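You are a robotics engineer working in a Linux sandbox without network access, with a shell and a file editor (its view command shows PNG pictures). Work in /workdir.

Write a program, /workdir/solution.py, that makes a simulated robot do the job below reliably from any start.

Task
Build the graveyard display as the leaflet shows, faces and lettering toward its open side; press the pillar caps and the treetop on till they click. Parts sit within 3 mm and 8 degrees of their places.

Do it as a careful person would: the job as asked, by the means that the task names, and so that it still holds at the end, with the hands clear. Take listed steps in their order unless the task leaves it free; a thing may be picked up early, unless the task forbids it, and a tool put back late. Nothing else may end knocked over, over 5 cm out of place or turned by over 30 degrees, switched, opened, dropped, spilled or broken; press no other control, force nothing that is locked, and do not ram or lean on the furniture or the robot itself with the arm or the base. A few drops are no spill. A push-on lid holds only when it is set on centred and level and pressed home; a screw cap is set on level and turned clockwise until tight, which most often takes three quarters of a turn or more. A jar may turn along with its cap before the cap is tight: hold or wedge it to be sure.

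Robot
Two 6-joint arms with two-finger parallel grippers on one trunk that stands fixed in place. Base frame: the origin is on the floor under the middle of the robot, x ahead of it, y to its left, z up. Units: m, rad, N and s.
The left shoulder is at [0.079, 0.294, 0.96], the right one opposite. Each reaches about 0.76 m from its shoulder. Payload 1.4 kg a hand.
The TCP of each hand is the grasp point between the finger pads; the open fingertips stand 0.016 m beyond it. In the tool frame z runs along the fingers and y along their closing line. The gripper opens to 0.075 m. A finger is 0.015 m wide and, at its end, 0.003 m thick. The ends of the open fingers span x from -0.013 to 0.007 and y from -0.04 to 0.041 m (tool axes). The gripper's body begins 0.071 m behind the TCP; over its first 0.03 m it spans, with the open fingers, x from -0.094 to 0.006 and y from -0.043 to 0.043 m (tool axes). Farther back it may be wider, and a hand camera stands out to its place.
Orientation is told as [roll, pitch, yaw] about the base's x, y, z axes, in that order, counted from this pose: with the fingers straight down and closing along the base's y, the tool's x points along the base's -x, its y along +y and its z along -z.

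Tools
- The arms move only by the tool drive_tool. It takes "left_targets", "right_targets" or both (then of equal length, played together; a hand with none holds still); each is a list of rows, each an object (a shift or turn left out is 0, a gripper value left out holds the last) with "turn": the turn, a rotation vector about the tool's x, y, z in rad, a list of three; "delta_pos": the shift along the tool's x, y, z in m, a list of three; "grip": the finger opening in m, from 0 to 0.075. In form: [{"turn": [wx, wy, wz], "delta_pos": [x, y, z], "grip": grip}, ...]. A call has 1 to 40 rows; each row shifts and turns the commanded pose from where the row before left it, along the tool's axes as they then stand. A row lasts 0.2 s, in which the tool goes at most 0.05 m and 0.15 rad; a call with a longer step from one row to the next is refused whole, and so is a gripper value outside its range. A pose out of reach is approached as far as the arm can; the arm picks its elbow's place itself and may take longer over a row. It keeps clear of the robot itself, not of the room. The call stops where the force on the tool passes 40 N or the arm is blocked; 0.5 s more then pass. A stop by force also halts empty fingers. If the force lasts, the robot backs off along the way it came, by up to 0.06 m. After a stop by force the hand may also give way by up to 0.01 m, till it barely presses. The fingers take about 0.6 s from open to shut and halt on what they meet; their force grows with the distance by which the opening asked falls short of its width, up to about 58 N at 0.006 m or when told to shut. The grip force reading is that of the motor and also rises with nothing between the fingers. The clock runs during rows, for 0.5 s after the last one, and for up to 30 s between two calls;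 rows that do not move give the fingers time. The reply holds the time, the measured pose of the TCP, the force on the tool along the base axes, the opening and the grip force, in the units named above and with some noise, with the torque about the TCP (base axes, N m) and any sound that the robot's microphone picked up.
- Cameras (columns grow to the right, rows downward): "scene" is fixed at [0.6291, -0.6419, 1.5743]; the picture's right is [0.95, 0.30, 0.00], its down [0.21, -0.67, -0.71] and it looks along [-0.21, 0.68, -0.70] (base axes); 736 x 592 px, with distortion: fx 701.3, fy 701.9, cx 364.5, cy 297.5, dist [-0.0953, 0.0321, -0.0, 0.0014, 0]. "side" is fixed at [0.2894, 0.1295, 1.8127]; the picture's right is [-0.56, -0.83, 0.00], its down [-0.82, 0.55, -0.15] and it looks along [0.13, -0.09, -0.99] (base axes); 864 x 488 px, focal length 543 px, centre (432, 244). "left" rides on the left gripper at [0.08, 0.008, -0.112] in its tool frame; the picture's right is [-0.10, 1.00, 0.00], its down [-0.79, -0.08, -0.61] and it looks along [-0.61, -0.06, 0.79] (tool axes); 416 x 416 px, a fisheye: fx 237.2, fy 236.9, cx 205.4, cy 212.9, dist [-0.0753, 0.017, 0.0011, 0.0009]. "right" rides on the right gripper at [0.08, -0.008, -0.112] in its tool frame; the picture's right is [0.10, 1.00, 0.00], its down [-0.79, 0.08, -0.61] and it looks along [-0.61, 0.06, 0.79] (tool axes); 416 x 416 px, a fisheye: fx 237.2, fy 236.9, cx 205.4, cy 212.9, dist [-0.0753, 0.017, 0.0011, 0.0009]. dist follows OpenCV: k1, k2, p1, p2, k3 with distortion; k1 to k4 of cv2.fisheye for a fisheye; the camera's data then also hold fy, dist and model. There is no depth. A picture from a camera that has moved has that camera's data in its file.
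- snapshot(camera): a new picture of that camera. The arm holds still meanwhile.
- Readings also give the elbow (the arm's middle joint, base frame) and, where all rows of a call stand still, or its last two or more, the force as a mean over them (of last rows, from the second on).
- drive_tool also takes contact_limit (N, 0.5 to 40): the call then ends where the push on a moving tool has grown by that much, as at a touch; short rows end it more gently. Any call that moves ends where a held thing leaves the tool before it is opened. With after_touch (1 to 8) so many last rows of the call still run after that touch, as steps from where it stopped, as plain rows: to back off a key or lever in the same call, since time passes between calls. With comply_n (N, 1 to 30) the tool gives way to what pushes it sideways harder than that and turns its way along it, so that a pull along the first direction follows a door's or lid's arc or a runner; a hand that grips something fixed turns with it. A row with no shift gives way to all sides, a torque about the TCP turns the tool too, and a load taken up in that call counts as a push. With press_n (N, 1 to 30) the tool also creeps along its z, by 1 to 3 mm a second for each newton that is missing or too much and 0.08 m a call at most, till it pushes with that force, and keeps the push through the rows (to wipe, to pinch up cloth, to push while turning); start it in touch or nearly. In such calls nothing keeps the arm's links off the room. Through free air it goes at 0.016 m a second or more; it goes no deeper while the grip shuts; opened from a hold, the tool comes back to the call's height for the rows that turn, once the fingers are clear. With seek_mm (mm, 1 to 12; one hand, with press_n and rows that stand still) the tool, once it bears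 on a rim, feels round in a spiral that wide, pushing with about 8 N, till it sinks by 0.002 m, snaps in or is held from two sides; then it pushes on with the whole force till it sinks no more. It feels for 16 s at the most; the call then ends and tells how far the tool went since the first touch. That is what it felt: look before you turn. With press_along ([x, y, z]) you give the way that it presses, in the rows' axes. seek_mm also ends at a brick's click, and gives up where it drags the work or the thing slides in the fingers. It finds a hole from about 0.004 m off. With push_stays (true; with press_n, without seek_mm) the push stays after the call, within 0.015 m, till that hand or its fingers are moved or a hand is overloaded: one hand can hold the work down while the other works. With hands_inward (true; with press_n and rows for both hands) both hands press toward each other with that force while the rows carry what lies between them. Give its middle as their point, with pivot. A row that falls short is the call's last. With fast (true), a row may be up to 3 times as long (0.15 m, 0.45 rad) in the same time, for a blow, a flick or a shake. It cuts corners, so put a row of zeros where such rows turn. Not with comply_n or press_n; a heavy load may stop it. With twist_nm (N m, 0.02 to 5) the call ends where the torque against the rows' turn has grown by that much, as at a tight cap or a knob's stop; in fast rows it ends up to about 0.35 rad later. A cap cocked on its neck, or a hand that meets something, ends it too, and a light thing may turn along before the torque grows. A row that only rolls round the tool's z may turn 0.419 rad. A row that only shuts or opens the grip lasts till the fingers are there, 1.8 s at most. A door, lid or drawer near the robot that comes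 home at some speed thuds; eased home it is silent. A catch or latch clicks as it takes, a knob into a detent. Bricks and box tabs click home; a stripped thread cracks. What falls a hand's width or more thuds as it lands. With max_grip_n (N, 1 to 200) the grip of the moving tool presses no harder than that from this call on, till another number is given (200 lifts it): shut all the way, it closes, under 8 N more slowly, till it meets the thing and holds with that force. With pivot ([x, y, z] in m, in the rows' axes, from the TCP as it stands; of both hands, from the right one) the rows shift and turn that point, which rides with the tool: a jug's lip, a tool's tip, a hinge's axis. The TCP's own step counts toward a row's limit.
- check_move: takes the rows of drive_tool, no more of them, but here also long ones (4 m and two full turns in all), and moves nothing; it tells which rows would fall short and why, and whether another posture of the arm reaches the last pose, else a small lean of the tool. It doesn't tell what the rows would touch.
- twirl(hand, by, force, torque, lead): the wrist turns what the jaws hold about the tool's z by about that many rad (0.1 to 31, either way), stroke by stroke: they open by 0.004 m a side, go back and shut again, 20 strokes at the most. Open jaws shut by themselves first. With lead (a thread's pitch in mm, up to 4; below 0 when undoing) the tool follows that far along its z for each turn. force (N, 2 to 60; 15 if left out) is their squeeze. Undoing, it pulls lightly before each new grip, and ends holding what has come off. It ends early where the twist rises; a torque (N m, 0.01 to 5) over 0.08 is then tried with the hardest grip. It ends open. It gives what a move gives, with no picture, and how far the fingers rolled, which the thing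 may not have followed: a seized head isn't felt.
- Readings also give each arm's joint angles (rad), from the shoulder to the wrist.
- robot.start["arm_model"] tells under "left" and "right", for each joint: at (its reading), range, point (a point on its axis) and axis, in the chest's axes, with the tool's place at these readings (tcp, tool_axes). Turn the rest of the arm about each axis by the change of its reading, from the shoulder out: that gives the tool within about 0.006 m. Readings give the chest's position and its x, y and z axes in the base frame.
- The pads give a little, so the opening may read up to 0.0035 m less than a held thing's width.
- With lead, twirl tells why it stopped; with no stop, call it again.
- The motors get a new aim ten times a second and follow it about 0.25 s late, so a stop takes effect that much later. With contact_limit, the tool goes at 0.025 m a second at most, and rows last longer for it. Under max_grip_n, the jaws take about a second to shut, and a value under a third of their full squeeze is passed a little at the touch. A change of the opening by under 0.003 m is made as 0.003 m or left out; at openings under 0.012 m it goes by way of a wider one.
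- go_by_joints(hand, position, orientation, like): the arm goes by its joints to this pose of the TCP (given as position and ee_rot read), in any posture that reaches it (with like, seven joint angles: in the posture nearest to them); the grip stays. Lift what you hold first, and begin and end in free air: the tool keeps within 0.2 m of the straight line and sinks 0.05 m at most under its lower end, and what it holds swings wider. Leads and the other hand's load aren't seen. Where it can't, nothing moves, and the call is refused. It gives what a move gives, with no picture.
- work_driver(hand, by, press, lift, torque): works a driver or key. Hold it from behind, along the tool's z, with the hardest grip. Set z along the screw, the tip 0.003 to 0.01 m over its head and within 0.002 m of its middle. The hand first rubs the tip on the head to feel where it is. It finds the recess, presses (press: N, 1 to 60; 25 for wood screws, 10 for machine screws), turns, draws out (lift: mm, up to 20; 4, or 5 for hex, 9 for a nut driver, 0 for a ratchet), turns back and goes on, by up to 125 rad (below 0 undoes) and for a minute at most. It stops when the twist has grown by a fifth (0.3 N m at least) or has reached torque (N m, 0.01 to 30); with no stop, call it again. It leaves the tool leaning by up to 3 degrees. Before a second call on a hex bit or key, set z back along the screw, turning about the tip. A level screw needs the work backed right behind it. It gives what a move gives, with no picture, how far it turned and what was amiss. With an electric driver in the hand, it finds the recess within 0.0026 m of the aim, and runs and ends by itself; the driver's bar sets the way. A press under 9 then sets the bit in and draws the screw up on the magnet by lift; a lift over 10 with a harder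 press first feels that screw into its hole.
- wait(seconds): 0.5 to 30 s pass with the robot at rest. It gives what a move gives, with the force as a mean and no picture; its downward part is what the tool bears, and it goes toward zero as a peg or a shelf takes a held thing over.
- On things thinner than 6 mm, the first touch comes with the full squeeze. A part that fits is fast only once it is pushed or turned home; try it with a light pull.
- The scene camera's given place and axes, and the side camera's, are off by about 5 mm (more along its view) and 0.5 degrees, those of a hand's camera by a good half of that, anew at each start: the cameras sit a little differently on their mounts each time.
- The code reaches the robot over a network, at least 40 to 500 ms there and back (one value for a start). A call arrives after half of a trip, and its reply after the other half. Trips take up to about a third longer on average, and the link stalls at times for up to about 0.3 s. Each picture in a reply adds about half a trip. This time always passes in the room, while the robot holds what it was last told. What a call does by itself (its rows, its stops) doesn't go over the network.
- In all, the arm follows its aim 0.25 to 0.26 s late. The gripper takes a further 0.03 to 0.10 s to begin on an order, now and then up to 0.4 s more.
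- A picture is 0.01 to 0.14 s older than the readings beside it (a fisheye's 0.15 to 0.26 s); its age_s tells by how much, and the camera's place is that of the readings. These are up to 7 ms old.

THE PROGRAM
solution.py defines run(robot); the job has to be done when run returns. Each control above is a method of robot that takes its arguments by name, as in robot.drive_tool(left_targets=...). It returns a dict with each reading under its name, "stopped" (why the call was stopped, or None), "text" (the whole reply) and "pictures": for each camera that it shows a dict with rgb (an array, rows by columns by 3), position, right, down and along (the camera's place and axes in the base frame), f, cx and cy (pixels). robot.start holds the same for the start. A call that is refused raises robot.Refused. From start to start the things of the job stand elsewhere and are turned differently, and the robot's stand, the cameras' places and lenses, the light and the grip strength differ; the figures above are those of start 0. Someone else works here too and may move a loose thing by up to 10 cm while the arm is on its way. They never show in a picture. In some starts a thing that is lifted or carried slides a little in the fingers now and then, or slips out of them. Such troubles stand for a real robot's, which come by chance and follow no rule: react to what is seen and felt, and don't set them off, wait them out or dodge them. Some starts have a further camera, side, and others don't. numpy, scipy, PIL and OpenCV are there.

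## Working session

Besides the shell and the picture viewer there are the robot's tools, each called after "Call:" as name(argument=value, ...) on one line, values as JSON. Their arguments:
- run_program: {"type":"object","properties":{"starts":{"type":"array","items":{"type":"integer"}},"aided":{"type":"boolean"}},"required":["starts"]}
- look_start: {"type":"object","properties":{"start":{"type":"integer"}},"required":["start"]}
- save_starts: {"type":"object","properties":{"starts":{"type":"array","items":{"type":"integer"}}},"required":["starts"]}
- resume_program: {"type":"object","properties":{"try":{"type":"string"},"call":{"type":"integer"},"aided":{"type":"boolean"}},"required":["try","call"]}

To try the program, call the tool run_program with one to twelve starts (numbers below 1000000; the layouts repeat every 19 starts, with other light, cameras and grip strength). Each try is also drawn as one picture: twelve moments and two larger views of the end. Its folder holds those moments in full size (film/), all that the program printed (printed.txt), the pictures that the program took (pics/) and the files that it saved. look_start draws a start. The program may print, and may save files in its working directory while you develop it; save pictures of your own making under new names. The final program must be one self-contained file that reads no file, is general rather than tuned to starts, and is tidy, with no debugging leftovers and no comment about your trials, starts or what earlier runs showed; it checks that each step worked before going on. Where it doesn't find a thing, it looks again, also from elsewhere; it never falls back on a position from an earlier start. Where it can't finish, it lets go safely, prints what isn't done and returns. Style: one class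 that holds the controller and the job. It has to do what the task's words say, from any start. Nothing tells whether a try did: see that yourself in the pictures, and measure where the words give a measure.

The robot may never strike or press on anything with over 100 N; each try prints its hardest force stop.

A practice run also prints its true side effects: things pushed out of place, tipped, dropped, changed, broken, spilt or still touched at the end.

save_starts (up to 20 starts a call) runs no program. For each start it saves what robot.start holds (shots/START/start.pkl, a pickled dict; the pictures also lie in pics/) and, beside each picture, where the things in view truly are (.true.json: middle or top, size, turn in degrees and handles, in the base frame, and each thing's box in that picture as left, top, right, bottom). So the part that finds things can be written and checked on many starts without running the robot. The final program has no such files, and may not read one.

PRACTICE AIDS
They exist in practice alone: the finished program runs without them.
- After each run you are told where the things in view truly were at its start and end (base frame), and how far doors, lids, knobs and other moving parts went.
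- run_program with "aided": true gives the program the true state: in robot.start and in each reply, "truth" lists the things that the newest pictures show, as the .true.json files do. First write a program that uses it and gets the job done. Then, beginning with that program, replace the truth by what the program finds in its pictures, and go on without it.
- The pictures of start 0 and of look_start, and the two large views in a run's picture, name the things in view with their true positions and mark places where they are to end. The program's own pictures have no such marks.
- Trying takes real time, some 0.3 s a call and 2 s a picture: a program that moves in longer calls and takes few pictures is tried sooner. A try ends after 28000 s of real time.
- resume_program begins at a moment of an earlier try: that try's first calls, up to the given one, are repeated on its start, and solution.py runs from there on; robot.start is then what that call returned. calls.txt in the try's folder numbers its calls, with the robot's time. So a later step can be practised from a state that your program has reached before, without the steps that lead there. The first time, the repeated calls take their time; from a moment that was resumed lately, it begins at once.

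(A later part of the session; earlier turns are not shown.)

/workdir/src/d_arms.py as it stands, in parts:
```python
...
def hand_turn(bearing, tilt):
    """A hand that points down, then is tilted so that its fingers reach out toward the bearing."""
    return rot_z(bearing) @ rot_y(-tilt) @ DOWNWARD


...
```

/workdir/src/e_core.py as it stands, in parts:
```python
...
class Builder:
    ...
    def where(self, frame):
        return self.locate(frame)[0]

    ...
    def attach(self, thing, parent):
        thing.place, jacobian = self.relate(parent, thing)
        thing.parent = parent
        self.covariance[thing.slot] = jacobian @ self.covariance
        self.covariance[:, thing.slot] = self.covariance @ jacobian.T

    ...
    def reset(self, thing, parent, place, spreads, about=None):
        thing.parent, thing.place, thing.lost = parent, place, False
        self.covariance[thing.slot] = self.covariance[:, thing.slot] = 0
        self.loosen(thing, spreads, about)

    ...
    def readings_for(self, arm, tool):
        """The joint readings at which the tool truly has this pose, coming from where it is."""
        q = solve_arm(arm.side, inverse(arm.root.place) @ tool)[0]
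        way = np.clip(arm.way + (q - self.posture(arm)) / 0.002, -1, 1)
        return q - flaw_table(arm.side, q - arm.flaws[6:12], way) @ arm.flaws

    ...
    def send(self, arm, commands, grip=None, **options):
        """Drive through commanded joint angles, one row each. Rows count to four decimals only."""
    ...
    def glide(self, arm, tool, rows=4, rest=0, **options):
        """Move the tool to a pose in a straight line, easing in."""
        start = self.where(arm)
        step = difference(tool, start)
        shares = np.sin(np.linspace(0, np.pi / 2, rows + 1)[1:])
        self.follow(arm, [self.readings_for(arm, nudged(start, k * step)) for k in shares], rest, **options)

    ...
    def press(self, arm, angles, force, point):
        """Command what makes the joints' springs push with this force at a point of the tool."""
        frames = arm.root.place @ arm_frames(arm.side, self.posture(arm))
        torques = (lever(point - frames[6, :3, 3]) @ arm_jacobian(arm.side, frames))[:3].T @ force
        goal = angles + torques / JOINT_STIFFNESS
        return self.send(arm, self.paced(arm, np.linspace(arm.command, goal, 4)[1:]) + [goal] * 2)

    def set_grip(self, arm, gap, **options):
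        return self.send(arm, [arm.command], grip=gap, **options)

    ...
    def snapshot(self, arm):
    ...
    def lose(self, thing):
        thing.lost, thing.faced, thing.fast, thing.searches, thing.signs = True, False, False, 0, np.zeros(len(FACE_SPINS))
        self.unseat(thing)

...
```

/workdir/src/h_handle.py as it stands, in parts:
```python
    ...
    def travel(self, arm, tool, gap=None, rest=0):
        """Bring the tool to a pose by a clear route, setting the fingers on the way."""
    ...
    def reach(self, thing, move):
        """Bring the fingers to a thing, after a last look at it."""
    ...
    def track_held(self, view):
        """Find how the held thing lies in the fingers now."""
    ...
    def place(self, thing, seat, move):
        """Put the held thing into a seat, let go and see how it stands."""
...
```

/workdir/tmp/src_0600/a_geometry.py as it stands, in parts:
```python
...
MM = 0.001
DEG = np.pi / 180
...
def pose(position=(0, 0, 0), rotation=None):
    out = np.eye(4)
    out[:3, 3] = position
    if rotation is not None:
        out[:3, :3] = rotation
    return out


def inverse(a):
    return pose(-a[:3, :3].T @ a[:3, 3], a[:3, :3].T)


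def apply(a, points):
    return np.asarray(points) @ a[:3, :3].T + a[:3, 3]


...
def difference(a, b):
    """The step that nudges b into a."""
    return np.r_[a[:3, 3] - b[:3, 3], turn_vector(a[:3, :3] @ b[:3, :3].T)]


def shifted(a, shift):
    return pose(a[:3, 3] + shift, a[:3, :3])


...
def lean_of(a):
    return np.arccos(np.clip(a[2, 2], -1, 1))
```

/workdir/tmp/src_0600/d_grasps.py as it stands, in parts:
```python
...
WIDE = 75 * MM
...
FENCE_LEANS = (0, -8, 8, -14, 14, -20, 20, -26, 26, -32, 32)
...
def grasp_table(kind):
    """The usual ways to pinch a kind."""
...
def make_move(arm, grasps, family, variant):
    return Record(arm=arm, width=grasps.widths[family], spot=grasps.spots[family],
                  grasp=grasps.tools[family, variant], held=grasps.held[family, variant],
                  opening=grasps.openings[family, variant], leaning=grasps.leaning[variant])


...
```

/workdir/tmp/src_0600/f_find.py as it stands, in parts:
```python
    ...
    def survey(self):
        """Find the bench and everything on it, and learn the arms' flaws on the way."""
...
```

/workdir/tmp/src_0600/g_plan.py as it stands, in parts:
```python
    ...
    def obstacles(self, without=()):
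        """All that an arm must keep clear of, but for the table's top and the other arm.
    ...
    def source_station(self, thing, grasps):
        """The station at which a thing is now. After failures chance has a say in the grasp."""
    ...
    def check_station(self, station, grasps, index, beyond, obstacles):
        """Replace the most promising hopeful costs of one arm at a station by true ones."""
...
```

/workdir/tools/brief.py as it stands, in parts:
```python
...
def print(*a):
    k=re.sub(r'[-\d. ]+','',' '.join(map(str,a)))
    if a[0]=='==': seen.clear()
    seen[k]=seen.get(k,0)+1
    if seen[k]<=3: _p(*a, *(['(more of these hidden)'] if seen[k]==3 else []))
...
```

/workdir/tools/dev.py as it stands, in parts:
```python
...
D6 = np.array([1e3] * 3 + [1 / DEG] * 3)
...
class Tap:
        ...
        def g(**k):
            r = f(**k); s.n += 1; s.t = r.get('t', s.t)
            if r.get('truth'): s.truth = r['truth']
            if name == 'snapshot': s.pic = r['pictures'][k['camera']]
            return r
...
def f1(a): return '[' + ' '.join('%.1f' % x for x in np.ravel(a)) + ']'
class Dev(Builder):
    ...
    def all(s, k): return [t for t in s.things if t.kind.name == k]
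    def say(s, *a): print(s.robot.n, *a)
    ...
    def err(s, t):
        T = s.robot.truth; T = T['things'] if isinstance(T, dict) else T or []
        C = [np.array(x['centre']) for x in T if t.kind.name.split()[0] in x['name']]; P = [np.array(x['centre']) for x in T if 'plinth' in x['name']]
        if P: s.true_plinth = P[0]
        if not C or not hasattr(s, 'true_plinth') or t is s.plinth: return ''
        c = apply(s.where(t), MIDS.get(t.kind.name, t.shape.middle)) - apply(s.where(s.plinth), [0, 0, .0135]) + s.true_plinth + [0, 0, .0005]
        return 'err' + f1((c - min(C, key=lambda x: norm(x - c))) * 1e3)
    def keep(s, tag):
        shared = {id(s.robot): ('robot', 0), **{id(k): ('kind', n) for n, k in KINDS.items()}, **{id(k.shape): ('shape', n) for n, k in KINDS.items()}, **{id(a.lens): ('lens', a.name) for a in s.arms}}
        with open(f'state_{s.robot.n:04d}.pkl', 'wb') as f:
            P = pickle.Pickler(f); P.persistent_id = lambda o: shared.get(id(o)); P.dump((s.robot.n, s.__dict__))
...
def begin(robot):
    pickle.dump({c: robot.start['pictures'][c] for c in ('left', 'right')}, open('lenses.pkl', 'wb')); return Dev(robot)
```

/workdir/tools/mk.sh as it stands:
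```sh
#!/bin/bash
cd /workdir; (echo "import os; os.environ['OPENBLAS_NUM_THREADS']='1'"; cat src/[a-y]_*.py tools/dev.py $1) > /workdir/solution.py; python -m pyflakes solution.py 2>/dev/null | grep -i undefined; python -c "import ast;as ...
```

```bash
cd /workdir && for r in 0 6 10 18; do echo "== $r"; grep -n -B6 -A6 "leaned" runs/041_start$r/printed.txt | grep -v "^--" | cut -d- -f2- | cut -c1-170 | grep -i "fence\|grip\|leaned\|landed\|TROUBLE" | head -48; done
```

```text
== 0
476   landed [-1.3 -0.9 -3.6 0.2 0.5 0.2] [-0.5 -0.3 0.7]
477   landed [3.7 -1.0 4.5 0.1 -0.5 0.0] [-3.0 0.7 0.0]
479   landed [-0.3 0.3 7.9 -0.0 -0.6 0.2] [-0.4 -1.2 0.2]
480   landed [-2.6 0.6 -3.3 0.0 0.7 0.1] [-1.8 1.0 1.0]
481   landed [1.5 0.5 -2.6 -0.0 -0.1 -0.1] [-0.5 1.4 0.7]
482   grip 3.5 of 4.0, 20.2 N
495:483   leaned 3.50 781.34
485   fence q0.61 s6.1 b1.00 err[4.3 -0.9 0.1] held [4.4 0.0 43.6]
485 PLAN t991 cpu69 left fence [599.3 258.9] left cost 1.4 to left fence tilts 10 11 w5 z25 lean False
487   fence q0.54 s8.0 b1.00 err[-2.9 2.0 6.7] held [7.8 2.9 35.9]
500 PLAN t1018 cpu72 right fence [639.5 253.0] left cost 3.6 to right fence tilts 28 20 w4 z38 lean True
502   fence q0.58 s4.3 b0.13 err[3.1 -0.8 0.0]
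503   landed [-1.3 0.2 2.2 0.1 0.1 0.0] [-2.9 0.7 0.1]
504   landed [0.3 1.4 1.8 0.1 -0.1 0.2] [-3.1 0.4 1.1]
505   landed [0.5 0.6 1.3 -0.1 -0.1 0.2] [-4.4 -0.5 0.6]
506   grip 4.8 of 4.0, 9.0 N
520:507   leaned 3.50 799.96
509   fence q0.47 s0.5 b1.00 err[2.3 -1.0 3.5] held [12.8 -0.0 48.0]
511   fence q0.38 s1.1 b1.00 err[-0.7 0.9 2.8] held [13.6 0.2 47.5]
== 6
238   landed [-2.6 -0.5 -0.3 0.2 0.8 0.1] [-3.1 0.8 -0.4]
239   landed [4.5 -1.4 1.8 -0.1 -0.7 0.1] [-1.6 -0.5 -0.1]
240   landed [0.3 -0.8 1.3 -0.2 -0.4 0.2] [-2.3 -1.1 1.4]
241   grip 9.8 of 10.0, 8.0 N
222:242   leaned 9.80 784.70
531   landed [-3.5 -1.1 -1.0 0.1 0.6 -0.1] [-0.9 -0.1 -0.1]
532   landed [3.2 -0.5 2.9 -0.1 -0.2 -0.2] [-3.4 -0.9 0.4]
533   landed [0.4 0.4 0.9 -0.2 0.1 -0.2] [-4.1 -1.1 0.6]
534   grip 17.9 of 18.0, 5.4 N
577:535   leaned 17.90 781.99
604 PLAN t1277 cpu103 left fence [607.6 302.4] left cost 2.0 to left fence tilts 13 10 w4 z32 lean True
607   fence q0.32 s2.6 b0.44 err[1.7 -0.9 0.0]
608   landed [-1.5 -0.2 1.7 -0.2 -0.2 -0.0] [-0.4 -1.1 0.6]
609   landed [1.3 1.3 3.2 -0.1 -0.2 0.2] [-3.7 -0.3 -0.1]
610   landed [-1.4 0.6 -0.6 0.0 -0.1 0.4] [0.2 -1.0 0.5]
611   grip 3.9 of 4.0, 7.2 N
640:612   leaned 3.90 786.86
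614   fence q0.34 s1.1 b1.00 err[2.8 -0.9 0.4] held [5.9 -0.0 36.6]
616   fence q0.29 s1.8 b1.00 err[-0.2 0.4 0.9] held [5.9 0.5 36.5]
688   landed [1.7 -1.1 2.9 -0.2 -0.2 -0.3] [-0.8 -0.1 0.2]
689   landed [-0.4 -0.2 2.4 -0.0 -0.2 -0.1] [-0.6 -0.1 0.8]
691   landed [-0.5 0.5 -0.5 -0.1 -0.0 -0.1] [-1.7 -0.6 0.8]
692   landed [-1.3 0.6 -0.4 -0.1 0.1 -0.1] [-1.9 -0.2 0.7]
693   landed [0.1 -0.4 -0.4 -0.0 0.1 -0.1] [-1.5 -0.4 0.6]
694   grip 0.0 of 4.0, 9.3 N
717:695   leaned 0.00 789.70
697 TROUBLE the fence is not in the fingers
704 FOUND fence [569.3 302.9 744.0] up [0.0 0.0 1.0] yaw -91 [140.5 2625.4 1863.7] err[-104.7 1.9 16.0]
724 PLAN t1545 cpu114 right fence [607.5 302.4] left cost 2.4 to right fence tilts 21 20 w4 z32 lean True
726   fence q0.47 s3.4 b0.50 err[-66.9 1.4 16.0]
727   landed [-14.1 -1.3 -13.8 -0.2 2.5 -0.1] [-1.0 0.1 -1.5]
728   landed [0.5 -1.4 0.5 -0.2 -0.3 -0.1] [-1.9 -0.5 0.1]
729   landed [0.9 -0.1 1.1 -0.0 -0.3 0.0] [-3.2 -0.2 1.0]
730   grip 1.1 of 4.0, 0.1 N
746:731   leaned 1.10 788.71
733 TROUBLE the fence is not in the fingers
740 FOUND fence [700.9 300.8 742.0] up [0.0 1.0 0.0] yaw -91 [2701.9 3572.1 3001.2] err[4.6 0.2 -8.0]
== 10
461   landed [-1.5 0.2 -1.4 -0.1 0.3 -0.2] [0.0 0.3 -0.2]
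462   landed [1.7 0.8 0.9 -0.1 0.0 -0.2] [-3.5 -0.6 0.9]
464   landed [-0.2 -0.4 1.4 0.1 0.1 0.3] [0.0 0.6 0.2]
465   landed [0.0 -0.4 0.8 0.0 0.0 0.2] [0.4 -1.1 -0.5]
466   landed [-0.2 0.6 0.7 -0.1 0.1 0.2] [-0.7 0.5 0.8]
467   grip 4.0 of 4.0, 8.5 N
458:468   leaned 4.00 798.60
470   fence q0.47 s1.4 b1.00 err[4.5 -0.1 1.6] held [22.5 0.0 35.8]
472   fence q0.48 s3.0 b1.00 err[0.1 -1.2 0.4] held [20.8 0.1 38.6]
507   landed [1.7 0.4 3.0 0.0 -0.4 0.4] [-2.2 0.1 0.5]
508   landed [2.3 -1.0 2.0 -0.2 -0.8 -0.1] [-3.3 0.7 0.5]
510   landed [-1.3 1.1 -0.0 0.2 -0.1 -0.0] [-2.9 0.3 0.0]
511   landed [-1.3 0.7 -0.4 0.2 0.1 0.0] [-3.0 0.5 0.2]
512   landed [-1.2 0.2 0.8 0.2 0.2 -0.0] [-2.6 0.8 0.3]
513   grip 9.5 of 4.0, 20.5 N
501:514   leaned 3.20 791.19
516   fence q0.52 s3.5 b1.00 err[-1.4 -3.6 11.9] held [5.3 -0.0 43.3]
518   fence q0.38 s4.5 b1.00 err[-0.1 0.2 11.9] held [7.5 0.9 44.1]
== 18
1035 PLAN t1982 cpu99 left fence [585.7 253.6] left cost 1.7 to left fence tilts 13 10 w4 z32 lean True
1038   fence q0.31 s0.6 b0.31 err[1.9 -0.3 0.0]
1039   landed [-1.1 4.3 0.4 -0.2 -0.2 0.6] [0.2 0.6 0.4]
1040   landed [0.2 1.2 1.1 0.2 -0.3 0.8] [-3.6 0.8 0.5]
1041   landed [1.3 0.7 0.7 -0.1 -0.4 0.4] [-3.0 -0.2 0.3]
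1042   grip 3.4 of 4.0, 19.9 N
891:1043   leaned 3.40 786.73
1045   fence q0.42 s0.5 b1.00 err[1.9 0.3 -0.7] held [5.8 -0.0 41.0]
1047   fence q0.37 s2.3 b1.00 err[0.7 0.2 -0.7] held [5.7 0.0 40.9]
```

```bash
cd /workdir && cat > tmp/e31.py <<'E'

STRAT = {9: (5, 11, 9, (0, 1, 2, 3, 4)), 10: (10, 11, 11, (0, 1.5, 3, 4.5, 6)), 14: (200, 8, 18, (0, 2, 4, 6)), 15: (2, 11, 6.5, (0, .7, 1.4, 2, 3)),
         28: (5, 17, 9, (0, 1.5, 3, 4.5)), 29: (20, 8, 15, (0, 2, 4, 6))}
def run(robot):
    import traceback
    s = begin(robot); s.pics = True; N, d, P, Fs = STRAT[int(os.getcwd().split('start')[-1])]
    try:
        s.survey(); s.keep(''); arm = s.arms[0]
        for t in sorted(s.all('fence'), key=lambda t: s.where(t)[0, 3]):
          try:
            s.keep(''); s.busy = t; g = grasp_table(t.kind); st = s.source_station(t, g)
            mid = g.held[:, 0, :3, 3] + (g.held[:, 0, :3, :3] @ g.spots[..., None])[..., 0]
            st.costs[:, (np.abs(mid[:, 2] - .038) > .001) | (g.spots[:, 2] < .009)] = np.inf; st.checked = np.isinf(st.costs)
            for _ in range(6): s.check_station(st, g, 0, np.zeros(len(g.costs)), s.obstacles([t]))
            c = np.where(st.checked[0], st.costs[0], np.inf); f, v = np.unravel_index(c.argmin(), c.shape); m = make_move(arm, g, f, v)
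            m.grasp = m.grasp @ pose(Z * (d - 11) * MM); m.held = m.held @ pose(Z * (d - 11) * MM)
            s.say('FENCE', f1(s.where(t)[:3, 3] * 1e3), 'lean', FENCE_LEANS[v % 11], 'tilt %.0f' % (180 - lean_of(m.held) / DEG), 'x', mid[f, 0], 'cost %.1f' % c[f, v], (N, d, P))
            s.reach(t, m); T0_ = s.where(arm); across = (s.where(t) @ m.held)[:3, 1]; out = across * np.sign(across[0])
            def st_(tag): s.say('   ', tag, 'gap %.1f sq %.1f' % (arm.gap * 1e3, arm.squeeze), f1(difference(s.where(arm), T0_) * D6), 'F', f1(arm.force))
            s.set_grip(arm, 0, max_grip_n=N); st_('shut'); s.send(arm, [arm.command] * 4); st_('wait')
            T1 = s.where(arm)
            for F in Fs:
                s.press(arm, s.readings_for(arm, shifted(T0_, Z * (s.where(arm) - T0_)[2, 3])), Z * P + out * F, apply(s.where(arm), m.spot)); st_(f'F{F}')
                if (s.where(arm) - T1)[2, 3] > 0.012: break
            s.attach(t, arm); t.place = inverse(m.held); arm.held, arm.pinch = t, m.spot
            s.reset(t, arm, inverse(m.held), (1.5, .25, 2.5, .7, 4, .7), m.spot)
            s.send(arm, [arm.command] * 3, grip=0, max_grip_n=200); st_('hard')
            s.glide(arm, shifted(s.where(arm), Z * (T0_[2, 3] + 0.05 - s.where(arm)[2, 3]) - out * 0.02), 5, 3); st_('up')
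            p0 = t.place.copy(); s.track_held(s.snapshot(arm)); s.track_held(s.snapshot(arm)); s.say('SLIP', f1(difference(t.place, p0) * D6), s.err(t))
          except RuntimeError as e: s.say('TROUBLE', e)
          if arm.held:
            s.travel(arm, pose((0.3, 0.52, 0.85), hand_turn(40 * DEG, 15 * DEG))); arm.held = None; s.set_grip(arm, WIDE)
          t.parent = None; s.lose(t)
    except BaseException: print(traceback.format_exc(-3))
    print('\n' * 3000)
E
tools/mk.sh tmp/e31.py
```

```text
(no output)
```

Call:
run_program(starts=[9,10,14,15,28,29], aided=true)

```text
start 9: the program ran to its end; ended at 155 s after 52 calls; force stops 0; side effects: none; picture: runs/043_start9/film.png
truly, at the start (base frame, m): display plinth middle [0.615, 0.004, 0.753], turned -85.0 degrees; stone pillar middle [0.442, 0.208, 0.772], turned 154.0 degrees; stone pillar middle [0.534, 0.183, 0.772], turned 24.0 degrees; stone pillar middle [0.804, 0.235, 0.772], turned 28.0 degrees; stone pillar middle [0.491, 0.225, 0.772], turned -103.0 degrees; fence panel middle [0.685, 0.205, 0.766], turned -90.0 degrees; fence panel middle [0.647, 0.205, 0.766], turned -90.0 degrees; fence panel middle [0.609, 0.205, 0.766], turned -90.0 degrees; headstone middle [0.492, 0.065, 0.767], turned -175.0 degrees; stone cross middle [0.65, -0.191, 0.773], turned -90.0 degrees; tree trunk middle [0.65, -0.245, 0.78], turned -90.0 degrees; moss mound middle [0.531, -0.196, 0.753], turned -41.0 degrees; orange model pumpkin middle [0.438, -0.261, 0.755], turned -95.0 degrees; yellow model pumpkin middle [0.439, -0.032, 0.752], turned -13.0 degrees; model ghost middle [0.493, -0.012, 0.76], turned 170.0 degrees; tiny doll middle [0.569, -0.251, 0.762], turned -30.0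 degrees
truly, at the end (base frame, m): display plinth middle [0.615, 0.004, 0.753], turned -85.0 degrees; stone pillar middle [0.442, 0.208, 0.772], turned 154.0 degrees; stone pillar middle [0.534, 0.183, 0.772], turned 24.0 degrees; stone pillar middle [0.804, 0.235, 0.772], turned 28.0 degrees; stone pillar middle [0.491, 0.225, 0.772], turned -103.0 degrees; fence panel middle [0.687, 0.205, 0.766], turned -90.0 degrees; fence panel middle [0.661, 0.196, 0.756], turned -90.0 degrees; fence panel middle [0.609, 0.205, 0.766], turned -90.0 degrees; headstone middle [0.492, 0.065, 0.767], turned -175.0 degrees; stone cross middle [0.65, -0.191, 0.773], turned -90.0 degrees; tree trunk middle [0.65, -0.245, 0.78], turned -90.0 degrees; moss mound middle [0.531, -0.196, 0.753], turned -41.0 degrees; orange model pumpkin middle [0.438, -0.261, 0.755], turned -95.0 degrees; yellow model pumpkin middle [0.439, -0.032, 0.752], turned -13.0 degrees; model ghost middle [0.493, -0.012, 0.76], turned 170.0 degrees; tiny doll middle [0.569, -0.251, 0.762], turned -30.0 degrees

start 10: the program ran to its end; ended at 212 s after 66 calls; force stops 0; side effects: yard fence on the floor; yard fence on the floor; picture: runs/043_start10/film.png
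truly, at the start (base frame, m): display plinth middle [0.645, 0.046, 0.753], turned -95.0 degrees; stone pillar middle [0.464, 0.19, 0.772], turned 2.0 degrees; stone pillar middle [0.523, 0.325, 0.772], turned 10.0 degrees; stone pillar middle [0.55, 0.267, 0.772], turned 120.0 degrees; stone pillar middle [0.525, 0.167, 0.772], turned -103.0 degrees; fence panel middle [0.685, 0.255, 0.766], turned -90.0 degrees; fence panel middle [0.647, 0.255, 0.766], turned -90.0 degrees; fence panel middle [0.609, 0.255, 0.766], turned -90.0 degrees; headstone middle [0.413, 0.189, 0.767], turned -87.0 degrees; stone cross middle [0.65, -0.141, 0.773], turned -90.0 degrees; tree trunk middle [0.65, -0.195, 0.78], turned -90.0 degrees; moss mound middle [0.472, 0.119, 0.753], turned 68.0 degrees; orange model pumpkin middle [0.528, -0.189, 0.755], turned -29.0 degrees; yellow model pumpkin middle [0.529, -0.086, 0.752], turned -163.0 degrees; model ghost middle [0.528, -0.136, 0.76], turned 107.0 degrees; tiny doll middle [0.71, -0.094, 0.762], turned -59.0 degrees
truly, at the end (base frame, m): display plinth middle [0.645, 0.046, 0.753], turned -95.0 degrees; stone pillar middle [0.464, 0.19, 0.772], turned 2.0 degrees; stone pillar middle [0.523, 0.325, 0.772], turned 10.0 degrees; stone pillar middle [0.55, 0.267, 0.772], turned 120.0 degrees; stone pillar middle [0.525, 0.167, 0.772], turned -103.0 degrees; fence panel middle [0.688, 0.255, 0.766], turned -90.0 degrees; fence panel middle [0.036, 0.315, 0.002], turned -129.0 degrees; fence panel middle [0.368, 0.555, 0.002], turned 42.0 degrees; headstone middle [0.413, 0.189, 0.767], turned -87.0 degrees; stone cross middle [0.65, -0.141, 0.773], turned -90.0 degrees; tree trunk middle [0.65, -0.195, 0.78], turned -90.0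 degrees; moss mound middle [0.472, 0.119, 0.753], turned 68.0 degrees; orange model pumpkin middle [0.528, -0.189, 0.755], turned -29.0 degrees; yellow model pumpkin middle [0.529, -0.086, 0.752], turned -163.0 degrees; model ghost middle [0.528, -0.136, 0.76], turned 107.0 degrees; tiny doll middle [0.71, -0.094, 0.762], turned -59.0 degrees

start 14: the program ran to its end; ended at 187 s after 67 calls; force stops 0; side effects: yard fence on the floor; yard fence on the floor; picture: runs/043_start14/film.png
truly, at the start (base frame, m): display plinth middle [0.628, 0.05, 0.753], turned -85.0 degrees; stone pillar middle [0.47, 0.09, 0.772], turned -4.0 degrees; stone pillar middle [0.518, 0.202, 0.772], turned 145.0 degrees; stone pillar middle [0.473, 0.355, 0.772], turned -124.0 degrees; stone pillar middle [0.475, -0.022, 0.772], turned -178.0 degrees; fence panel middle [0.685, 0.255, 0.766], turned -90.0 degrees; fence panel middle [0.647, 0.255, 0.766], turned -90.0 degrees; fence panel middle [0.609, 0.255, 0.766], turned -90.0 degrees; headstone middle [0.491, -0.072, 0.767], turned -62.0 degrees; stone cross middle [0.65, -0.141, 0.773], turned -90.0 degrees; tree trunk middle [0.65, -0.195, 0.78], turned -90.0 degrees; moss mound middle [0.44, -0.18, 0.753], turned -103.0 degrees; orange model pumpkin middle [0.589, -0.103, 0.755], turned 155.0 degrees; yellow model pumpkin middle [0.431, -0.014, 0.752], turned -44.0 degrees; model ghost middle [0.506, 0.252, 0.76], turned 99.0 degrees; tiny doll middle [0.445, -0.126, 0.762], turned -110.0 degrees
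truly, at the end (base frame, m): display plinth middle [0.628, 0.05, 0.753], turned -85.0 degrees; stone pillar middle [0.47, 0.09, 0.772], turned -4.0 degrees; stone pillar middle [0.518, 0.202, 0.772], turned 145.0 degrees; stone pillar middle [0.473, 0.355, 0.772], turned -124.0 degrees; stone pillar middle [0.475, -0.022, 0.772], turned -178.0 degrees; fence panel middle [0.688, 0.255, 0.766], turned -90.0 degrees; fence panel middle [0.418, 0.617, 0.022], turned 41.0 degrees; fence panel middle [0.291, 0.554, 0.002], turned 39.0 degrees; headstone middle [0.491, -0.072, 0.767], turned -62.0 degrees; stone cross middle [0.65, -0.141, 0.773], turned -90.0 degrees; tree trunk middle [0.65, -0.195, 0.78], turned -90.0 degrees; moss mound middle [0.44, -0.18, 0.753], turned -103.0 degrees; orange model pumpkin middle [0.589, -0.103, 0.755], turned 155.0 degrees; yellow model pumpkin middle [0.431, -0.014, 0.752], turned -44.0 degrees; model ghost middle [0.506, 0.252, 0.76], turned 99.0 degrees; tiny doll middle [0.445, -0.126, 0.762], turned -110.0 degrees

start 15: the program ran to its end; ended at 218 s after 74 calls; force stops 0; side effects: yard fence on the floor; yard fence on the floor; picture: runs/043_start15/film.png
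truly, at the start (base frame, m): display plinth middle [0.605, -0.022, 0.753], turned 82.0 degrees; stone pillar middle [0.531, 0.159, 0.772], turned 28.0 degrees; stone pillar middle [0.485, 0.028, 0.772], turned -173.0 degrees; stone pillar middle [0.484, 0.118, 0.772], turned -16.0 degrees; stone pillar middle [0.458, 0.188, 0.772], turned -152.0 degrees; fence panel middle [0.685, 0.155, 0.766], turned -90.0 degrees; fence panel middle [0.647, 0.155, 0.766], turned -90.0 degrees; fence panel middle [0.609, 0.155, 0.766], turned -90.0 degrees; headstone middle [0.443, -0.177, 0.767], turned 121.0 degrees; stone cross middle [0.65, -0.241, 0.773], turned -90.0 degrees; tree trunk middle [0.65, -0.295, 0.78], turned -90.0 degrees; moss mound middle [0.554, -0.244, 0.753], turned 33.0 degrees; orange model pumpkin middle [0.461, -0.039, 0.755], turned -43.0 degrees; yellow model pumpkin middle [0.694, -0.209, 0.752], turned 82.0 degrees; model ghost middle [0.448, -0.104, 0.76], turned -173.0 degrees; tiny doll middle [0.46, -0.274, 0.762], turned -44.0 degrees
truly, at the end (base frame, m): display plinth middle [0.605, -0.022, 0.753], turned 82.0 degrees; stone pillar middle [0.531, 0.159, 0.772], turned 28.0 degrees; stone pillar middle [0.485, 0.028, 0.772], turned -173.0 degrees; stone pillar middle [0.484, 0.118, 0.772], turned -16.0 degrees; stone pillar middle [0.458, 0.188, 0.772], turned -152.0 degrees; fence panel middle [0.708, 0.136, 0.753], turned -88.0 degrees; fence panel middle [0.043, 0.296, 0.002], turned 19.0 degrees; fence panel middle [0.821, 1.032, 0.002], turned -106.0 degrees; headstone middle [0.443, -0.177, 0.767], turned 121.0 degrees; stone cross middle [0.65, -0.241, 0.773], turned -90.0 degrees; tree trunk middle [0.65, -0.295, 0.78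], turned -90.0 degrees; moss mound middle [0.554, -0.244, 0.753], turned 33.0 degrees; orange model pumpkin middle [0.461, -0.039, 0.755], turned -43.0 degrees; yellow model pumpkin middle [0.694, -0.209, 0.752], turned 82.0 degrees; model ghost middle [0.448, -0.104, 0.76], turned -173.0 degrees; tiny doll middle [0.46, -0.274, 0.762], turned -44.0 degrees

start 28: the program ran to its end; ended at 158 s after 53 calls; force stops 0; side effects: yard fence on the floor; picture: runs/043_start28/film.png
truly, at the start (base frame, m): display plinth middle [0.615, 0.004, 0.753], turned -85.0 degrees; stone pillar middle [0.442, 0.208, 0.772], turned 154.0 degrees; stone pillar middle [0.534, 0.183, 0.772], turned 24.0 degrees; stone pillar middle [0.804, 0.235, 0.772], turned 28.0 degrees; stone pillar middle [0.491, 0.225, 0.772], turned -103.0 degrees; fence panel middle [0.685, 0.205, 0.766], turned -90.0 degrees; fence panel middle [0.647, 0.205, 0.766], turned -90.0 degrees; fence panel middle [0.609, 0.205, 0.766], turned -90.0 degrees; headstone middle [0.492, 0.065, 0.767], turned -175.0 degrees; stone cross middle [0.65, -0.191, 0.773], turned -90.0 degrees; tree trunk middle [0.65, -0.245, 0.78], turned -90.0 degrees; moss mound middle [0.531, -0.196, 0.753], turned -41.0 degrees; orange model pumpkin middle [0.438, -0.261, 0.755], turned -95.0 degrees; yellow model pumpkin middle [0.439, -0.032, 0.752], turned -13.0 degrees; model ghost middle [0.493, -0.012, 0.76], turned 170.0 degrees; tiny doll middle [0.569, -0.251, 0.762], turned -30.0 degrees
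truly, at the end (base frame, m): display plinth middle [0.615, 0.004, 0.753], turned -85.0 degrees; stone pillar middle [0.442, 0.208, 0.772], turned 154.0 degrees; stone pillar middle [0.534, 0.183, 0.772], turned 24.0 degrees; stone pillar middle [0.804, 0.235, 0.772], turned 28.0 degrees; stone pillar middle [0.491, 0.225, 0.772], turned -103.0 degrees; fence panel middle [0.688, 0.205, 0.766], turned -90.0 degrees; fence panel middle [0.364, 0.573, 0.022], turned 40.0 degrees; fence panel middle [0.606, 0.205, 0.766], turned -90.0 degrees; headstone middle [0.492, 0.065, 0.767], turned -175.0 degrees; stone cross middle [0.65, -0.191, 0.773], turned -90.0 degrees; tree trunk middle [0.65, -0.245, 0.78], turned -90.0 degrees; moss mound middle [0.531, -0.196, 0.753], turned -41.0 degrees; orange model pumpkin middle [0.438, -0.261, 0.755], turned -95.0 degrees; yellow model pumpkin middle [0.439, -0.032, 0.752], turned -13.0 degrees; model ghost middle [0.493, -0.012, 0.76], turned 170.0 degrees; tiny doll middle [0.569, -0.251, 0.762], turned -30.0 degrees

start 29: the program ran to its end; ended at 187 s after 58 calls; force stops 0; side effects: yard fence on the floor; picture: runs/043_start29/film.png
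truly, at the start (base frame, m): display plinth middle [0.645, 0.046, 0.753], turned -95.0 degrees; stone pillar middle [0.464, 0.19, 0.772], turned 2.0 degrees; stone pillar middle [0.523, 0.325, 0.772], turned 10.0 degrees; stone pillar middle [0.55, 0.267, 0.772], turned 120.0 degrees; stone pillar middle [0.525, 0.167, 0.772], turned -103.0 degrees; fence panel middle [0.685, 0.255, 0.766], turned -90.0 degrees; fence panel middle [0.647, 0.255, 0.766], turned -90.0 degrees; fence panel middle [0.609, 0.255, 0.766], turned -90.0 degrees; headstone middle [0.413, 0.189, 0.767], turned -87.0 degrees; stone cross middle [0.65, -0.141, 0.773], turned -90.0 degrees; tree trunk middle [0.65, -0.195, 0.78], turned -90.0 degrees; moss mound middle [0.472, 0.119, 0.753], turned 68.0 degrees; orange model pumpkin middle [0.528, -0.189, 0.755], turned -29.0 degrees; yellow model pumpkin middle [0.529, -0.086, 0.752], turned -163.0 degrees; model ghost middle [0.528, -0.136, 0.76], turned 107.0 degrees; tiny doll middle [0.71, -0.094, 0.762], turned -59.0 degrees
truly, at the end (base frame, m): display plinth middle [0.645, 0.046, 0.753], turned -95.0 degrees; stone pillar middle [0.464, 0.19, 0.772], turned 2.0 degrees; stone pillar middle [0.523, 0.325, 0.772], turned 10.0 degrees; stone pillar middle [0.55, 0.267, 0.772], turned 120.0 degrees; stone pillar middle [0.525, 0.167, 0.772], turned -103.0 degrees; fence panel middle [0.688, 0.255, 0.766], turned -90.0 degrees; fence panel middle [0.442, 0.55, 0.002], turned 163.0 degrees; fence panel middle [0.609, 0.255, 0.766], turned -90.0 degrees; headstone middle [0.413, 0.189, 0.767], turned -87.0 degrees; stone cross middle [0.65, -0.141, 0.773], turned -90.0 degrees; tree trunk middle [0.65, -0.195, 0.78], turned -90.0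 degrees; moss mound middle [0.472, 0.119, 0.753], turned 68.0 degrees; orange model pumpkin middle [0.528, -0.189, 0.755], turned -29.0 degrees; yellow model pumpkin middle [0.529, -0.086, 0.752], turned -163.0 degrees; model ghost middle [0.528, -0.136, 0.76], turned 107.0 degrees; tiny doll middle [0.71, -0.094, 0.762], turned -59.0 degrees
```

```bash
cd /workdir; for r in 9 10 14 15 28 29; do echo "== $r"; sed -n '/FENCE/,$p' runs/043_start$r/printed.txt | grep -v "^$" | cut -c1-150; done
```

```text
== 9
36 FENCE [610.7 200.8 744.0] lean -8 tilt 10 x 0.0 cost 1.6 (5, 11, 9)
38   fence q0.39 s1.8 b0.01 err[1.3 0.9 0.0]
38 TROUBLE there is no room for the hand
38 FENCE [648.7 200.7 744.0] lean -20 tilt 0 x 0.0 cost 2.9 (5, 11, 9)
40   fence q0.33 s0.6 b0.68 err[1.4 0.8 0.0]
41   landed [3.0 -0.9 3.8 -0.1 -0.6 0.1] [-1.4 0.5 1.7]
43   landed [1.5 -1.0 -0.3 0.0 -0.7 -0.2] [-2.9 1.0 0.1]
44     shut gap 9.2 sq 4.7 [1.6 -0.2 1.1 -0.1 -0.3 -0.0] F [-1.7 0.2 0.6]
45     wait gap 9.2 sq 4.3 [1.6 -0.2 1.1 -0.1 -0.3 -0.0] F [-1.5 -0.1 2.0]
46   ! stopped in row 5 (left hand): the held thing left the tool; the commanded pose is now the measured one ['stopped in row 5 (left hand): the held
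46     F0 gap 0.0 sq 45.3 [31.4 -7.4 46.7 -2.4 -8.6 -0.1] F [0.6 -0.5 -0.3]
47     hard gap 0.0 sq 45.6 [30.7 -7.4 46.0 -2.3 -8.4 -0.1] F [-0.0 -0.1 0.1]
48     up gap 0.0 sq 45.2 [10.5 -7.6 49.6 -2.4 -8.5 0.2] F [3.3 -0.1 -0.1]
49 TROUBLE the fence has slipped out of the fingers
49 FENCE [687.0 200.6 744.0] lean 26 tilt 20 x 0.0 cost 3.9 (5, 11, 9)
52   fence q0.35 s4.3 b0.79 err[-0.3 0.6 0.0]
52 TROUBLE there is no room for the hand
== 10
36 FENCE [608.0 243.8 744.0] lean -8 tilt 0 x 0.0 cost 1.7 (10, 11, 11)
38   fence q0.44 s1.7 b0.35 err[6.2 2.3 0.0]
39   landed [-2.5 -0.1 -1.6 0.0 0.7 -0.0] [0.0 -0.3 0.6]
41   landed [2.5 -0.5 1.8 -0.1 -0.4 -0.0] [-1.7 0.1 -0.3]
43   landed [-0.8 -0.5 -0.1 -0.0 0.2 -0.1] [-3.7 -0.3 0.5]
44     shut gap 3.8 sq 12.2 [-2.0 0.1 -5.1 -0.0 0.9 0.1] F [-1.4 0.0 0.2]
45     wait gap 3.8 sq 12.8 [-2.0 0.1 -5.1 -0.0 0.9 0.1] F [-1.6 -0.1 0.2]
46     F0 gap 3.8 sq 12.8 [14.2 -5.9 24.3 -1.9 -3.8 -0.3] F [0.9 0.4 -1.0]
47     hard gap 3.2 sq 55.3 [22.8 -6.3 35.7 -2.0 -6.4 -0.3] F [2.8 0.0 -0.6]
48     up gap 3.2 sq 55.2 [0.9 -5.5 48.1 -2.0 -6.1 -0.3] F [2.6 -0.2 -0.2]
49   fence q0.45 s0.7 b1.00 err[7.5 -0.5 -4.1] held [-0.5 0.0 48.5]
50   fence q0.45 s0.3 b1.00 err[7.4 0.2 -3.6] held [-1.3 0.1 48.0]
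50 SLIP [-0.7 0.1 -0.6 -0.1 0.0 0.3] err[7.4 0.3 -3.5]
52   ! None ['heard: thud']
52 FENCE [646.4 242.7 744.0] lean -20 tilt 0 x 0.0 cost 2.9 (10, 11, 11)
54   fence q0.49 s1.8 b0.65 err[6.4 1.3 0.0]
55   landed [-0.6 0.2 0.8 0.1 0.1 -0.2] [-1.9 -0.5 0.4]
56     shut gap 5.3 sq 11.5 [-3.5 -0.1 -3.4 -0.0 1.1 0.1] F [-1.5 0.3 1.2]
57     wait gap 5.3 sq 11.3 [-3.5 -0.1 -3.4 -0.0 1.1 0.1] F [-2.0 0.4 2.3]
58     F0 gap 3.6 sq 10.2 [35.3 -6.4 57.8 -2.1 -10.3 -0.6] F [0.5 0.0 -0.7]
59     hard gap 2.9 sq 54.8 [36.6 -6.7 60.2 -2.1 -10.6 -0.7] F [-0.3 -0.1 0.1]
60     up gap 2.9 sq 55.2 [15.6 -6.1 49.0 -2.1 -10.4 -0.7] F [3.2 -0.2 -0.5]
61   fence q0.62 s2.1 b1.00 err[8.7 -1.1 -2.1] held [-0.5 0.0 48.5]
62   fence q0.61 s1.0 b1.00 err[8.3 -1.1 -2.1] held [-0.4 1.0 48.4]
62 SLIP [0.0 1.1 -0.1 -1.6 -0.0 0.2] err[8.2 -1.1 -2.1]
64   ! None ['heard: thud, thud']
64 FENCE [684.6 241.7 744.0] lean -26 tilt 0 x 0.0 cost 3.8 (10, 11, 11)
66   fence q0.69 s2.7 b0.63 err[3.6 0.4 0.0]
66 TROUBLE there is no room for the hand
== 14
36 FENCE [617.1 258.4 744.0] lean -14 tilt 0 x 0.0 cost 2.1 (200, 8, 18)
38   fence q0.27 s2.3 b0.35 err[-0.0 1.2 0.0]
39   landed [-3.3 -0.6 -0.1 -0.1 0.4 -0.3] [-2.3 0.2 1.1]
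41   landed [0.5 -0.5 -0.1 -0.0 0.1 -0.2] [-2.9 -0.4 0.8]
42     shut gap 3.2 sq 52.7 [-5.4 -0.0 -0.4 -0.1 1.3 0.2] F [-2.1 -0.2 2.4]
43     wait gap 3.2 sq 53.1 [-5.4 -0.0 -0.4 -0.1 1.3 0.2] F [-3.2 -0.4 2.5]
44     F0 gap 3.0 sq 52.8 [43.1 -10.6 84.1 -3.7 -12.9 -0.7] F [0.9 -0.0 -0.5]
45     hard gap 3.0 sq 52.7 [43.1 -10.6 84.1 -3.7 -12.9 -0.7] F [0.8 0.3 -0.5]
46     up gap 3.0 sq 52.9 [22.7 -10.0 50.5 -3.7 -12.9 -0.6] F [2.6 -0.0 -0.2]
47   fence q0.39 s1.7 b1.00 err[0.8 -1.5 0.9] held [-0.5 0.0 51.5]
48   fence q0.39 s1.8 b1.00 err[0.8 -2.4 1.0] held [1.0 -0.6 51.5]
48 SLIP [2.5 -0.7 -0.1 1.3 2.7 0.2] err[0.7 -2.9 1.1]
50   ! None ['heard: thud']
50 FENCE [655.1 258.3 744.0] lean -20 tilt 0 x 0.0 cost 2.9 (200, 8, 18)
52   fence q0.45 s2.3 b0.57 err[0.1 1.2 0.0]
53   landed [3.5 0.0 3.1 0.0 -0.7 -0.1] [0.1 -0.7 0.4]
55   landed [-0.1 -0.6 -0.2 -0.0 -0.4 -0.1] [-2.8 -0.4 0.0]
56     shut gap 4.6 sq 53.5 [-3.4 0.2 -0.2 -0.1 0.9 0.1] F [-3.0 -0.1 3.5]
57     wait gap 4.6 sq 52.8 [-3.4 0.2 -0.2 -0.1 0.9 0.1] F [-3.1 -0.1 4.0]
58   ! stopped in row 8 (left hand): the arm was blocked; the commanded pose is now the measured one ['stopped in row 8 (left hand): the arm was block
58     F0 gap 4.4 sq 52.7 [-5.1 0.4 5.1 -1.4 1.3 0.1] F [-1.2 1.4 -9.9]
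59     F2 gap 3.0 sq 53.2 [70.1 -7.1 139.7 -3.6 -23.1 -0.4] F [-1.3 0.1 -2.9]
60     hard gap 3.0 sq 53.3 [70.1 -7.1 139.7 -3.6 -23.1 -0.4] F [-0.4 0.2 -0.5]
61     up gap 3.0 sq 52.7 [52.3 -7.5 53.4 -3.9 -24.1 -0.5] F [-0.7 0.2 0.7]
62   fence q0.35 s1.4 b1.00 err[-0.5 1.1 0.1] held [-0.5 0.0 51.5]
63   fence q0.33 s0.5 b1.00 err[0.7 1.3 -1.2] held [-1.8 -0.3 53.1]
63 SLIP [-1.2 -0.3 1.6 0.6 -2.3 0.0] err[0.7 1.2 -1.2]
65   ! None ['heard: thud']
65 FENCE [693.6 258.3 744.0] lean 26 tilt 20 x 0.0 cost 4.2 (200, 8, 18)
67   fence q0.52 s3.1 b0.70 err[-2.6 1.3 0.0]
67 TROUBLE there is no room for the hand
== 15
36 FENCE [603.5 168.1 744.0] lean -8 tilt 20 x 0.0 cost 1.5 (2, 11, 6.5)
38   fence q0.30 s1.1 b0.26 err[-3.2 1.6 0.0]
39   landed [-0.4 1.1 -0.2 0.1 -0.0 0.3] [0.8 0.4 0.7]
40     shut gap 3.9 sq 5.9 [-1.5 -0.5 -0.1 -0.2 0.9 -0.1] F [-1.8 0.3 0.8]
41     wait gap 3.9 sq 6.0 [-1.7 -0.8 -0.3 -0.1 0.9 -0.1] F [0.8 0.9 2.6]
42     F0 gap 3.9 sq 2.9 [6.2 -7.6 17.6 -2.7 -1.9 -0.6] F [2.9 0.8 -1.1]
43     hard gap 3.0 sq 57.2 [7.5 -7.5 18.1 -2.7 -2.3 -0.6] F [0.7 0.1 -0.6]
44     up gap 3.0 sq 57.0 [-13.8 -7.1 48.4 -2.6 -2.1 -0.6] F [2.5 -0.1 -0.5]
45   fence q0.48 s1.9 b1.00 err[-2.4 0.5 -0.3] held [-13.5 0.0 46.2]
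46   fence q0.50 s0.6 b1.00 err[-2.0 2.0 -2.4] held [-18.1 -0.2 46.6]
46 SLIP [-4.7 -0.2 0.4 0.4 -6.9 0.1] err[-2.0 2.0 -2.5]
48   ! None ['heard: thud']
48 FENCE [641.7 168.8 744.0] lean 14 tilt 40 x 0.0 cost 2.7 (2, 11, 6.5)
50   fence q0.37 s1.2 b0.37 err[-3.0 2.2 0.0]
51   landed [-1.2 0.9 1.7 -0.1 0.3 0.0] [-3.7 1.2 1.4]
53   landed [0.8 0.1 1.5 -0.3 -0.1 0.1] [-2.0 0.9 -0.2]
54     shut gap 5.3 sq 1.3 [-3.5 -1.5 -7.8 0.2 1.5 0.2] F [-1.1 0.4 0.8]
55     wait gap 5.3 sq 1.6 [-3.5 -1.5 -7.8 0.2 1.5 0.2] F [2.0 0.4 1.4]
56     F0 gap 3.5 sq 6.0 [16.7 -9.9 25.1 -2.4 -5.0 -1.1] F [0.1 -0.2 -0.6]
57     hard gap 3.0 sq 56.9 [17.3 -8.2 24.9 -2.5 -5.1 -1.0] F [1.6 0.1 -0.5]
58     up gap 3.0 sq 57.2 [-4.6 -8.7 49.2 -2.5 -4.6 -0.9] F [3.4 0.2 -0.6]
59   fence q0.31 s4.8 b1.00 err[-5.1 -2.0 9.0] held [23.9 0.0 39.6]
60   fence q0.26 s1.3 b1.00 err[-5.1 6.3 10.5] held [27.9 0.2 34.0]
60 SLIP [4.1 0.3 -5.6 0.4 -4.5 -0.6] err[-5.0 6.5 10.4]
62   ! None ['heard: thud']
62 FENCE [679.9 169.3 744.0] lean -26 tilt 10 x 0.0 cost 3.8 (2, 11, 6.5)
64   fence q0.33 s1.1 b0.59 err[-2.8 2.8 0.0]
65   landed [1.7 -0.5 1.8 0.0 -0.6 -0.2] [-3.3 1.2 -0.9]
67   landed [-0.5 -0.3 0.1 -0.1 0.1 -0.1] [-1.7 -0.2 0.2]
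68     shut gap 6.2 sq 57.0 [-2.8 -0.3 -0.7 -0.1 1.0 0.4] F [-1.7 0.7 1.5]
69     wait gap 7.1 sq 6.5 [-3.0 -0.1 -1.0 -0.2 1.0 0.4] F [-2.3 0.9 2.5]
70     F0 gap 8.3 sq 6.4 [0.9 -4.0 10.1 -1.1 -0.5 -0.7] F [-1.0 0.6 -1.2]
71   ! stopped in row 4 (left hand): the held thing left the tool; the commanded pose is now the measured one ['stopped in row 4 (left hand): the held
71     F0.7 gap 0.0 sq 0.0 [26.2 -7.2 52.5 -2.4 -7.9 -0.5] F [-0.1 0.5 0.1]
72     hard gap 0.0 sq 0.1 [25.3 -7.6 51.4 -2.4 -7.6 -0.6] F [-0.8 -0.0 0.1]
73     up gap 0.0 sq 0.1 [5.9 -7.2 50.5 -2.3 -7.6 -0.4] F [2.8 -0.2 -0.5]
74 TROUBLE the fence has slipped out of the fingers
== 28
36 FENCE [611.1 201.0 744.0] lean -8 tilt 10 x 0.0 cost 1.7 (5, 17, 9)
38   fence q0.65 s1.7 b0.10 err[1.2 1.6 0.0]
38 TROUBLE there is no room for the hand
38 FENCE [649.2 200.9 744.0] lean -20 tilt 0 x 0.0 cost 2.9 (5, 17, 9)
40   fence q0.50 s2.8 b0.61 err[1.4 1.4 0.0]
41   landed [-0.6 0.5 -0.2 -0.1 -0.0 0.1] [-3.5 0.0 0.4]
42     shut gap 5.8 sq 7.5 [-4.5 -0.0 -4.4 0.0 1.4 -0.1] F [-2.1 0.1 0.5]
43     wait gap 5.8 sq 7.1 [-4.5 -0.0 -4.4 0.0 1.4 -0.1] F [-0.7 -0.2 1.8]
44     F0 gap 5.8 sq 7.1 [-3.5 -0.5 -1.8 -0.4 0.9 -0.3] F [-0.3 0.3 -3.6]
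45     F1.5 gap 3.8 sq 9.6 [22.9 -5.5 41.8 -2.1 -6.5 0.1] F [-4.0 0.5 -0.5]
46     hard gap 3.1 sq 58.6 [21.1 -5.7 41.0 -2.2 -6.0 0.0] F [-5.1 0.1 -0.8]
47     up gap 3.1 sq 59.3 [0.6 -4.2 49.5 -2.3 -5.8 0.4] F [3.2 -0.1 -0.5]
48   fence q0.61 s2.6 b1.00 err[-2.8 1.5 8.9] held [-0.5 0.0 42.5]
49   fence q0.97 s7.5 b1.00 err[-1.9 0.3 7.6] held [-0.2 -0.9 44.0]
49   fence q0.92 s6.6 b1.00 err[-1.9 0.3 7.6] held [-0.2 -0.9 44.0]
49 TROUBLE the fence is not held as it should be
51   ! None ['heard: thud']
51 FENCE [687.2 200.6 744.0] lean 26 tilt 20 x 0.0 cost 3.9 (5, 17, 9)
53   fence q0.48 s3.4 b0.76 err[-1.5 1.2 0.0]
53 TROUBLE there is no room for the hand
== 29
36 FENCE [608.8 241.5 744.0] lean -8 tilt 0 x 0.0 cost 1.9 (20, 8, 15)
38   fence q0.41 s1.9 b0.37 err[5.7 2.1 0.0]
39   landed [-1.7 0.4 -4.8 -0.1 0.5 0.1] [0.2 0.3 1.2]
41   landed [1.3 0.1 3.7 -0.0 -0.3 0.1] [-2.5 -0.4 0.7]
43   landed [3.0 -0.7 3.7 -0.0 -1.0 -0.0] [-0.8 0.6 0.3]
44 TROUBLE the fingers do not get to the fence
44 FENCE [647.3 240.3 744.0] lean -20 tilt 0 x 0.0 cost 2.9 (20, 8, 15)
46   fence q0.58 s1.9 b0.72 err[6.1 1.1 0.0]
47   landed [-0.1 -0.1 -1.4 0.1 0.1 0.2] [-2.7 -0.3 0.0]
48     shut gap 4.6 sq 27.7 [-2.4 -1.6 1.9 -0.4 0.6 -0.5] F [-2.8 0.3 1.6]
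49     wait gap 4.6 sq 21.9 [-2.4 -1.6 1.9 -0.4 0.6 -0.5] F [-3.3 0.2 4.1]
50     F0 gap 3.0 sq 20.0 [49.4 -9.1 86.4 -3.1 -14.6 -0.4] F [2.6 0.2 -0.2]
51     hard gap 2.9 sq 55.1 [50.6 -10.0 88.6 -3.5 -15.3 -0.4] F [0.7 -0.2 -0.3]
52     up gap 2.9 sq 55.2 [30.1 -8.8 47.0 -3.5 -15.2 -0.4] F [3.6 0.1 -0.7]
53   fence q0.51 s3.5 b1.00 err[3.2 -3.0 4.5] held [-0.5 0.0 51.5]
54   fence q0.51 s1.6 b1.00 err[2.4 -2.1 4.0] held [-2.0 1.8 51.4]
54 SLIP [-1.5 1.8 0.4 -2.4 -1.9 -0.2] err[2.7 -2.2 3.6]
56   ! None ['heard: thud, thud']
56 FENCE [685.5 239.2 744.0] lean 26 tilt 20 x 0.0 cost 3.9 (20, 8, 15)
58   fence q0.64 s4.4 b0.83 err[3.3 0.0 0.0]
58 TROUBLE there is no room for the hand
```

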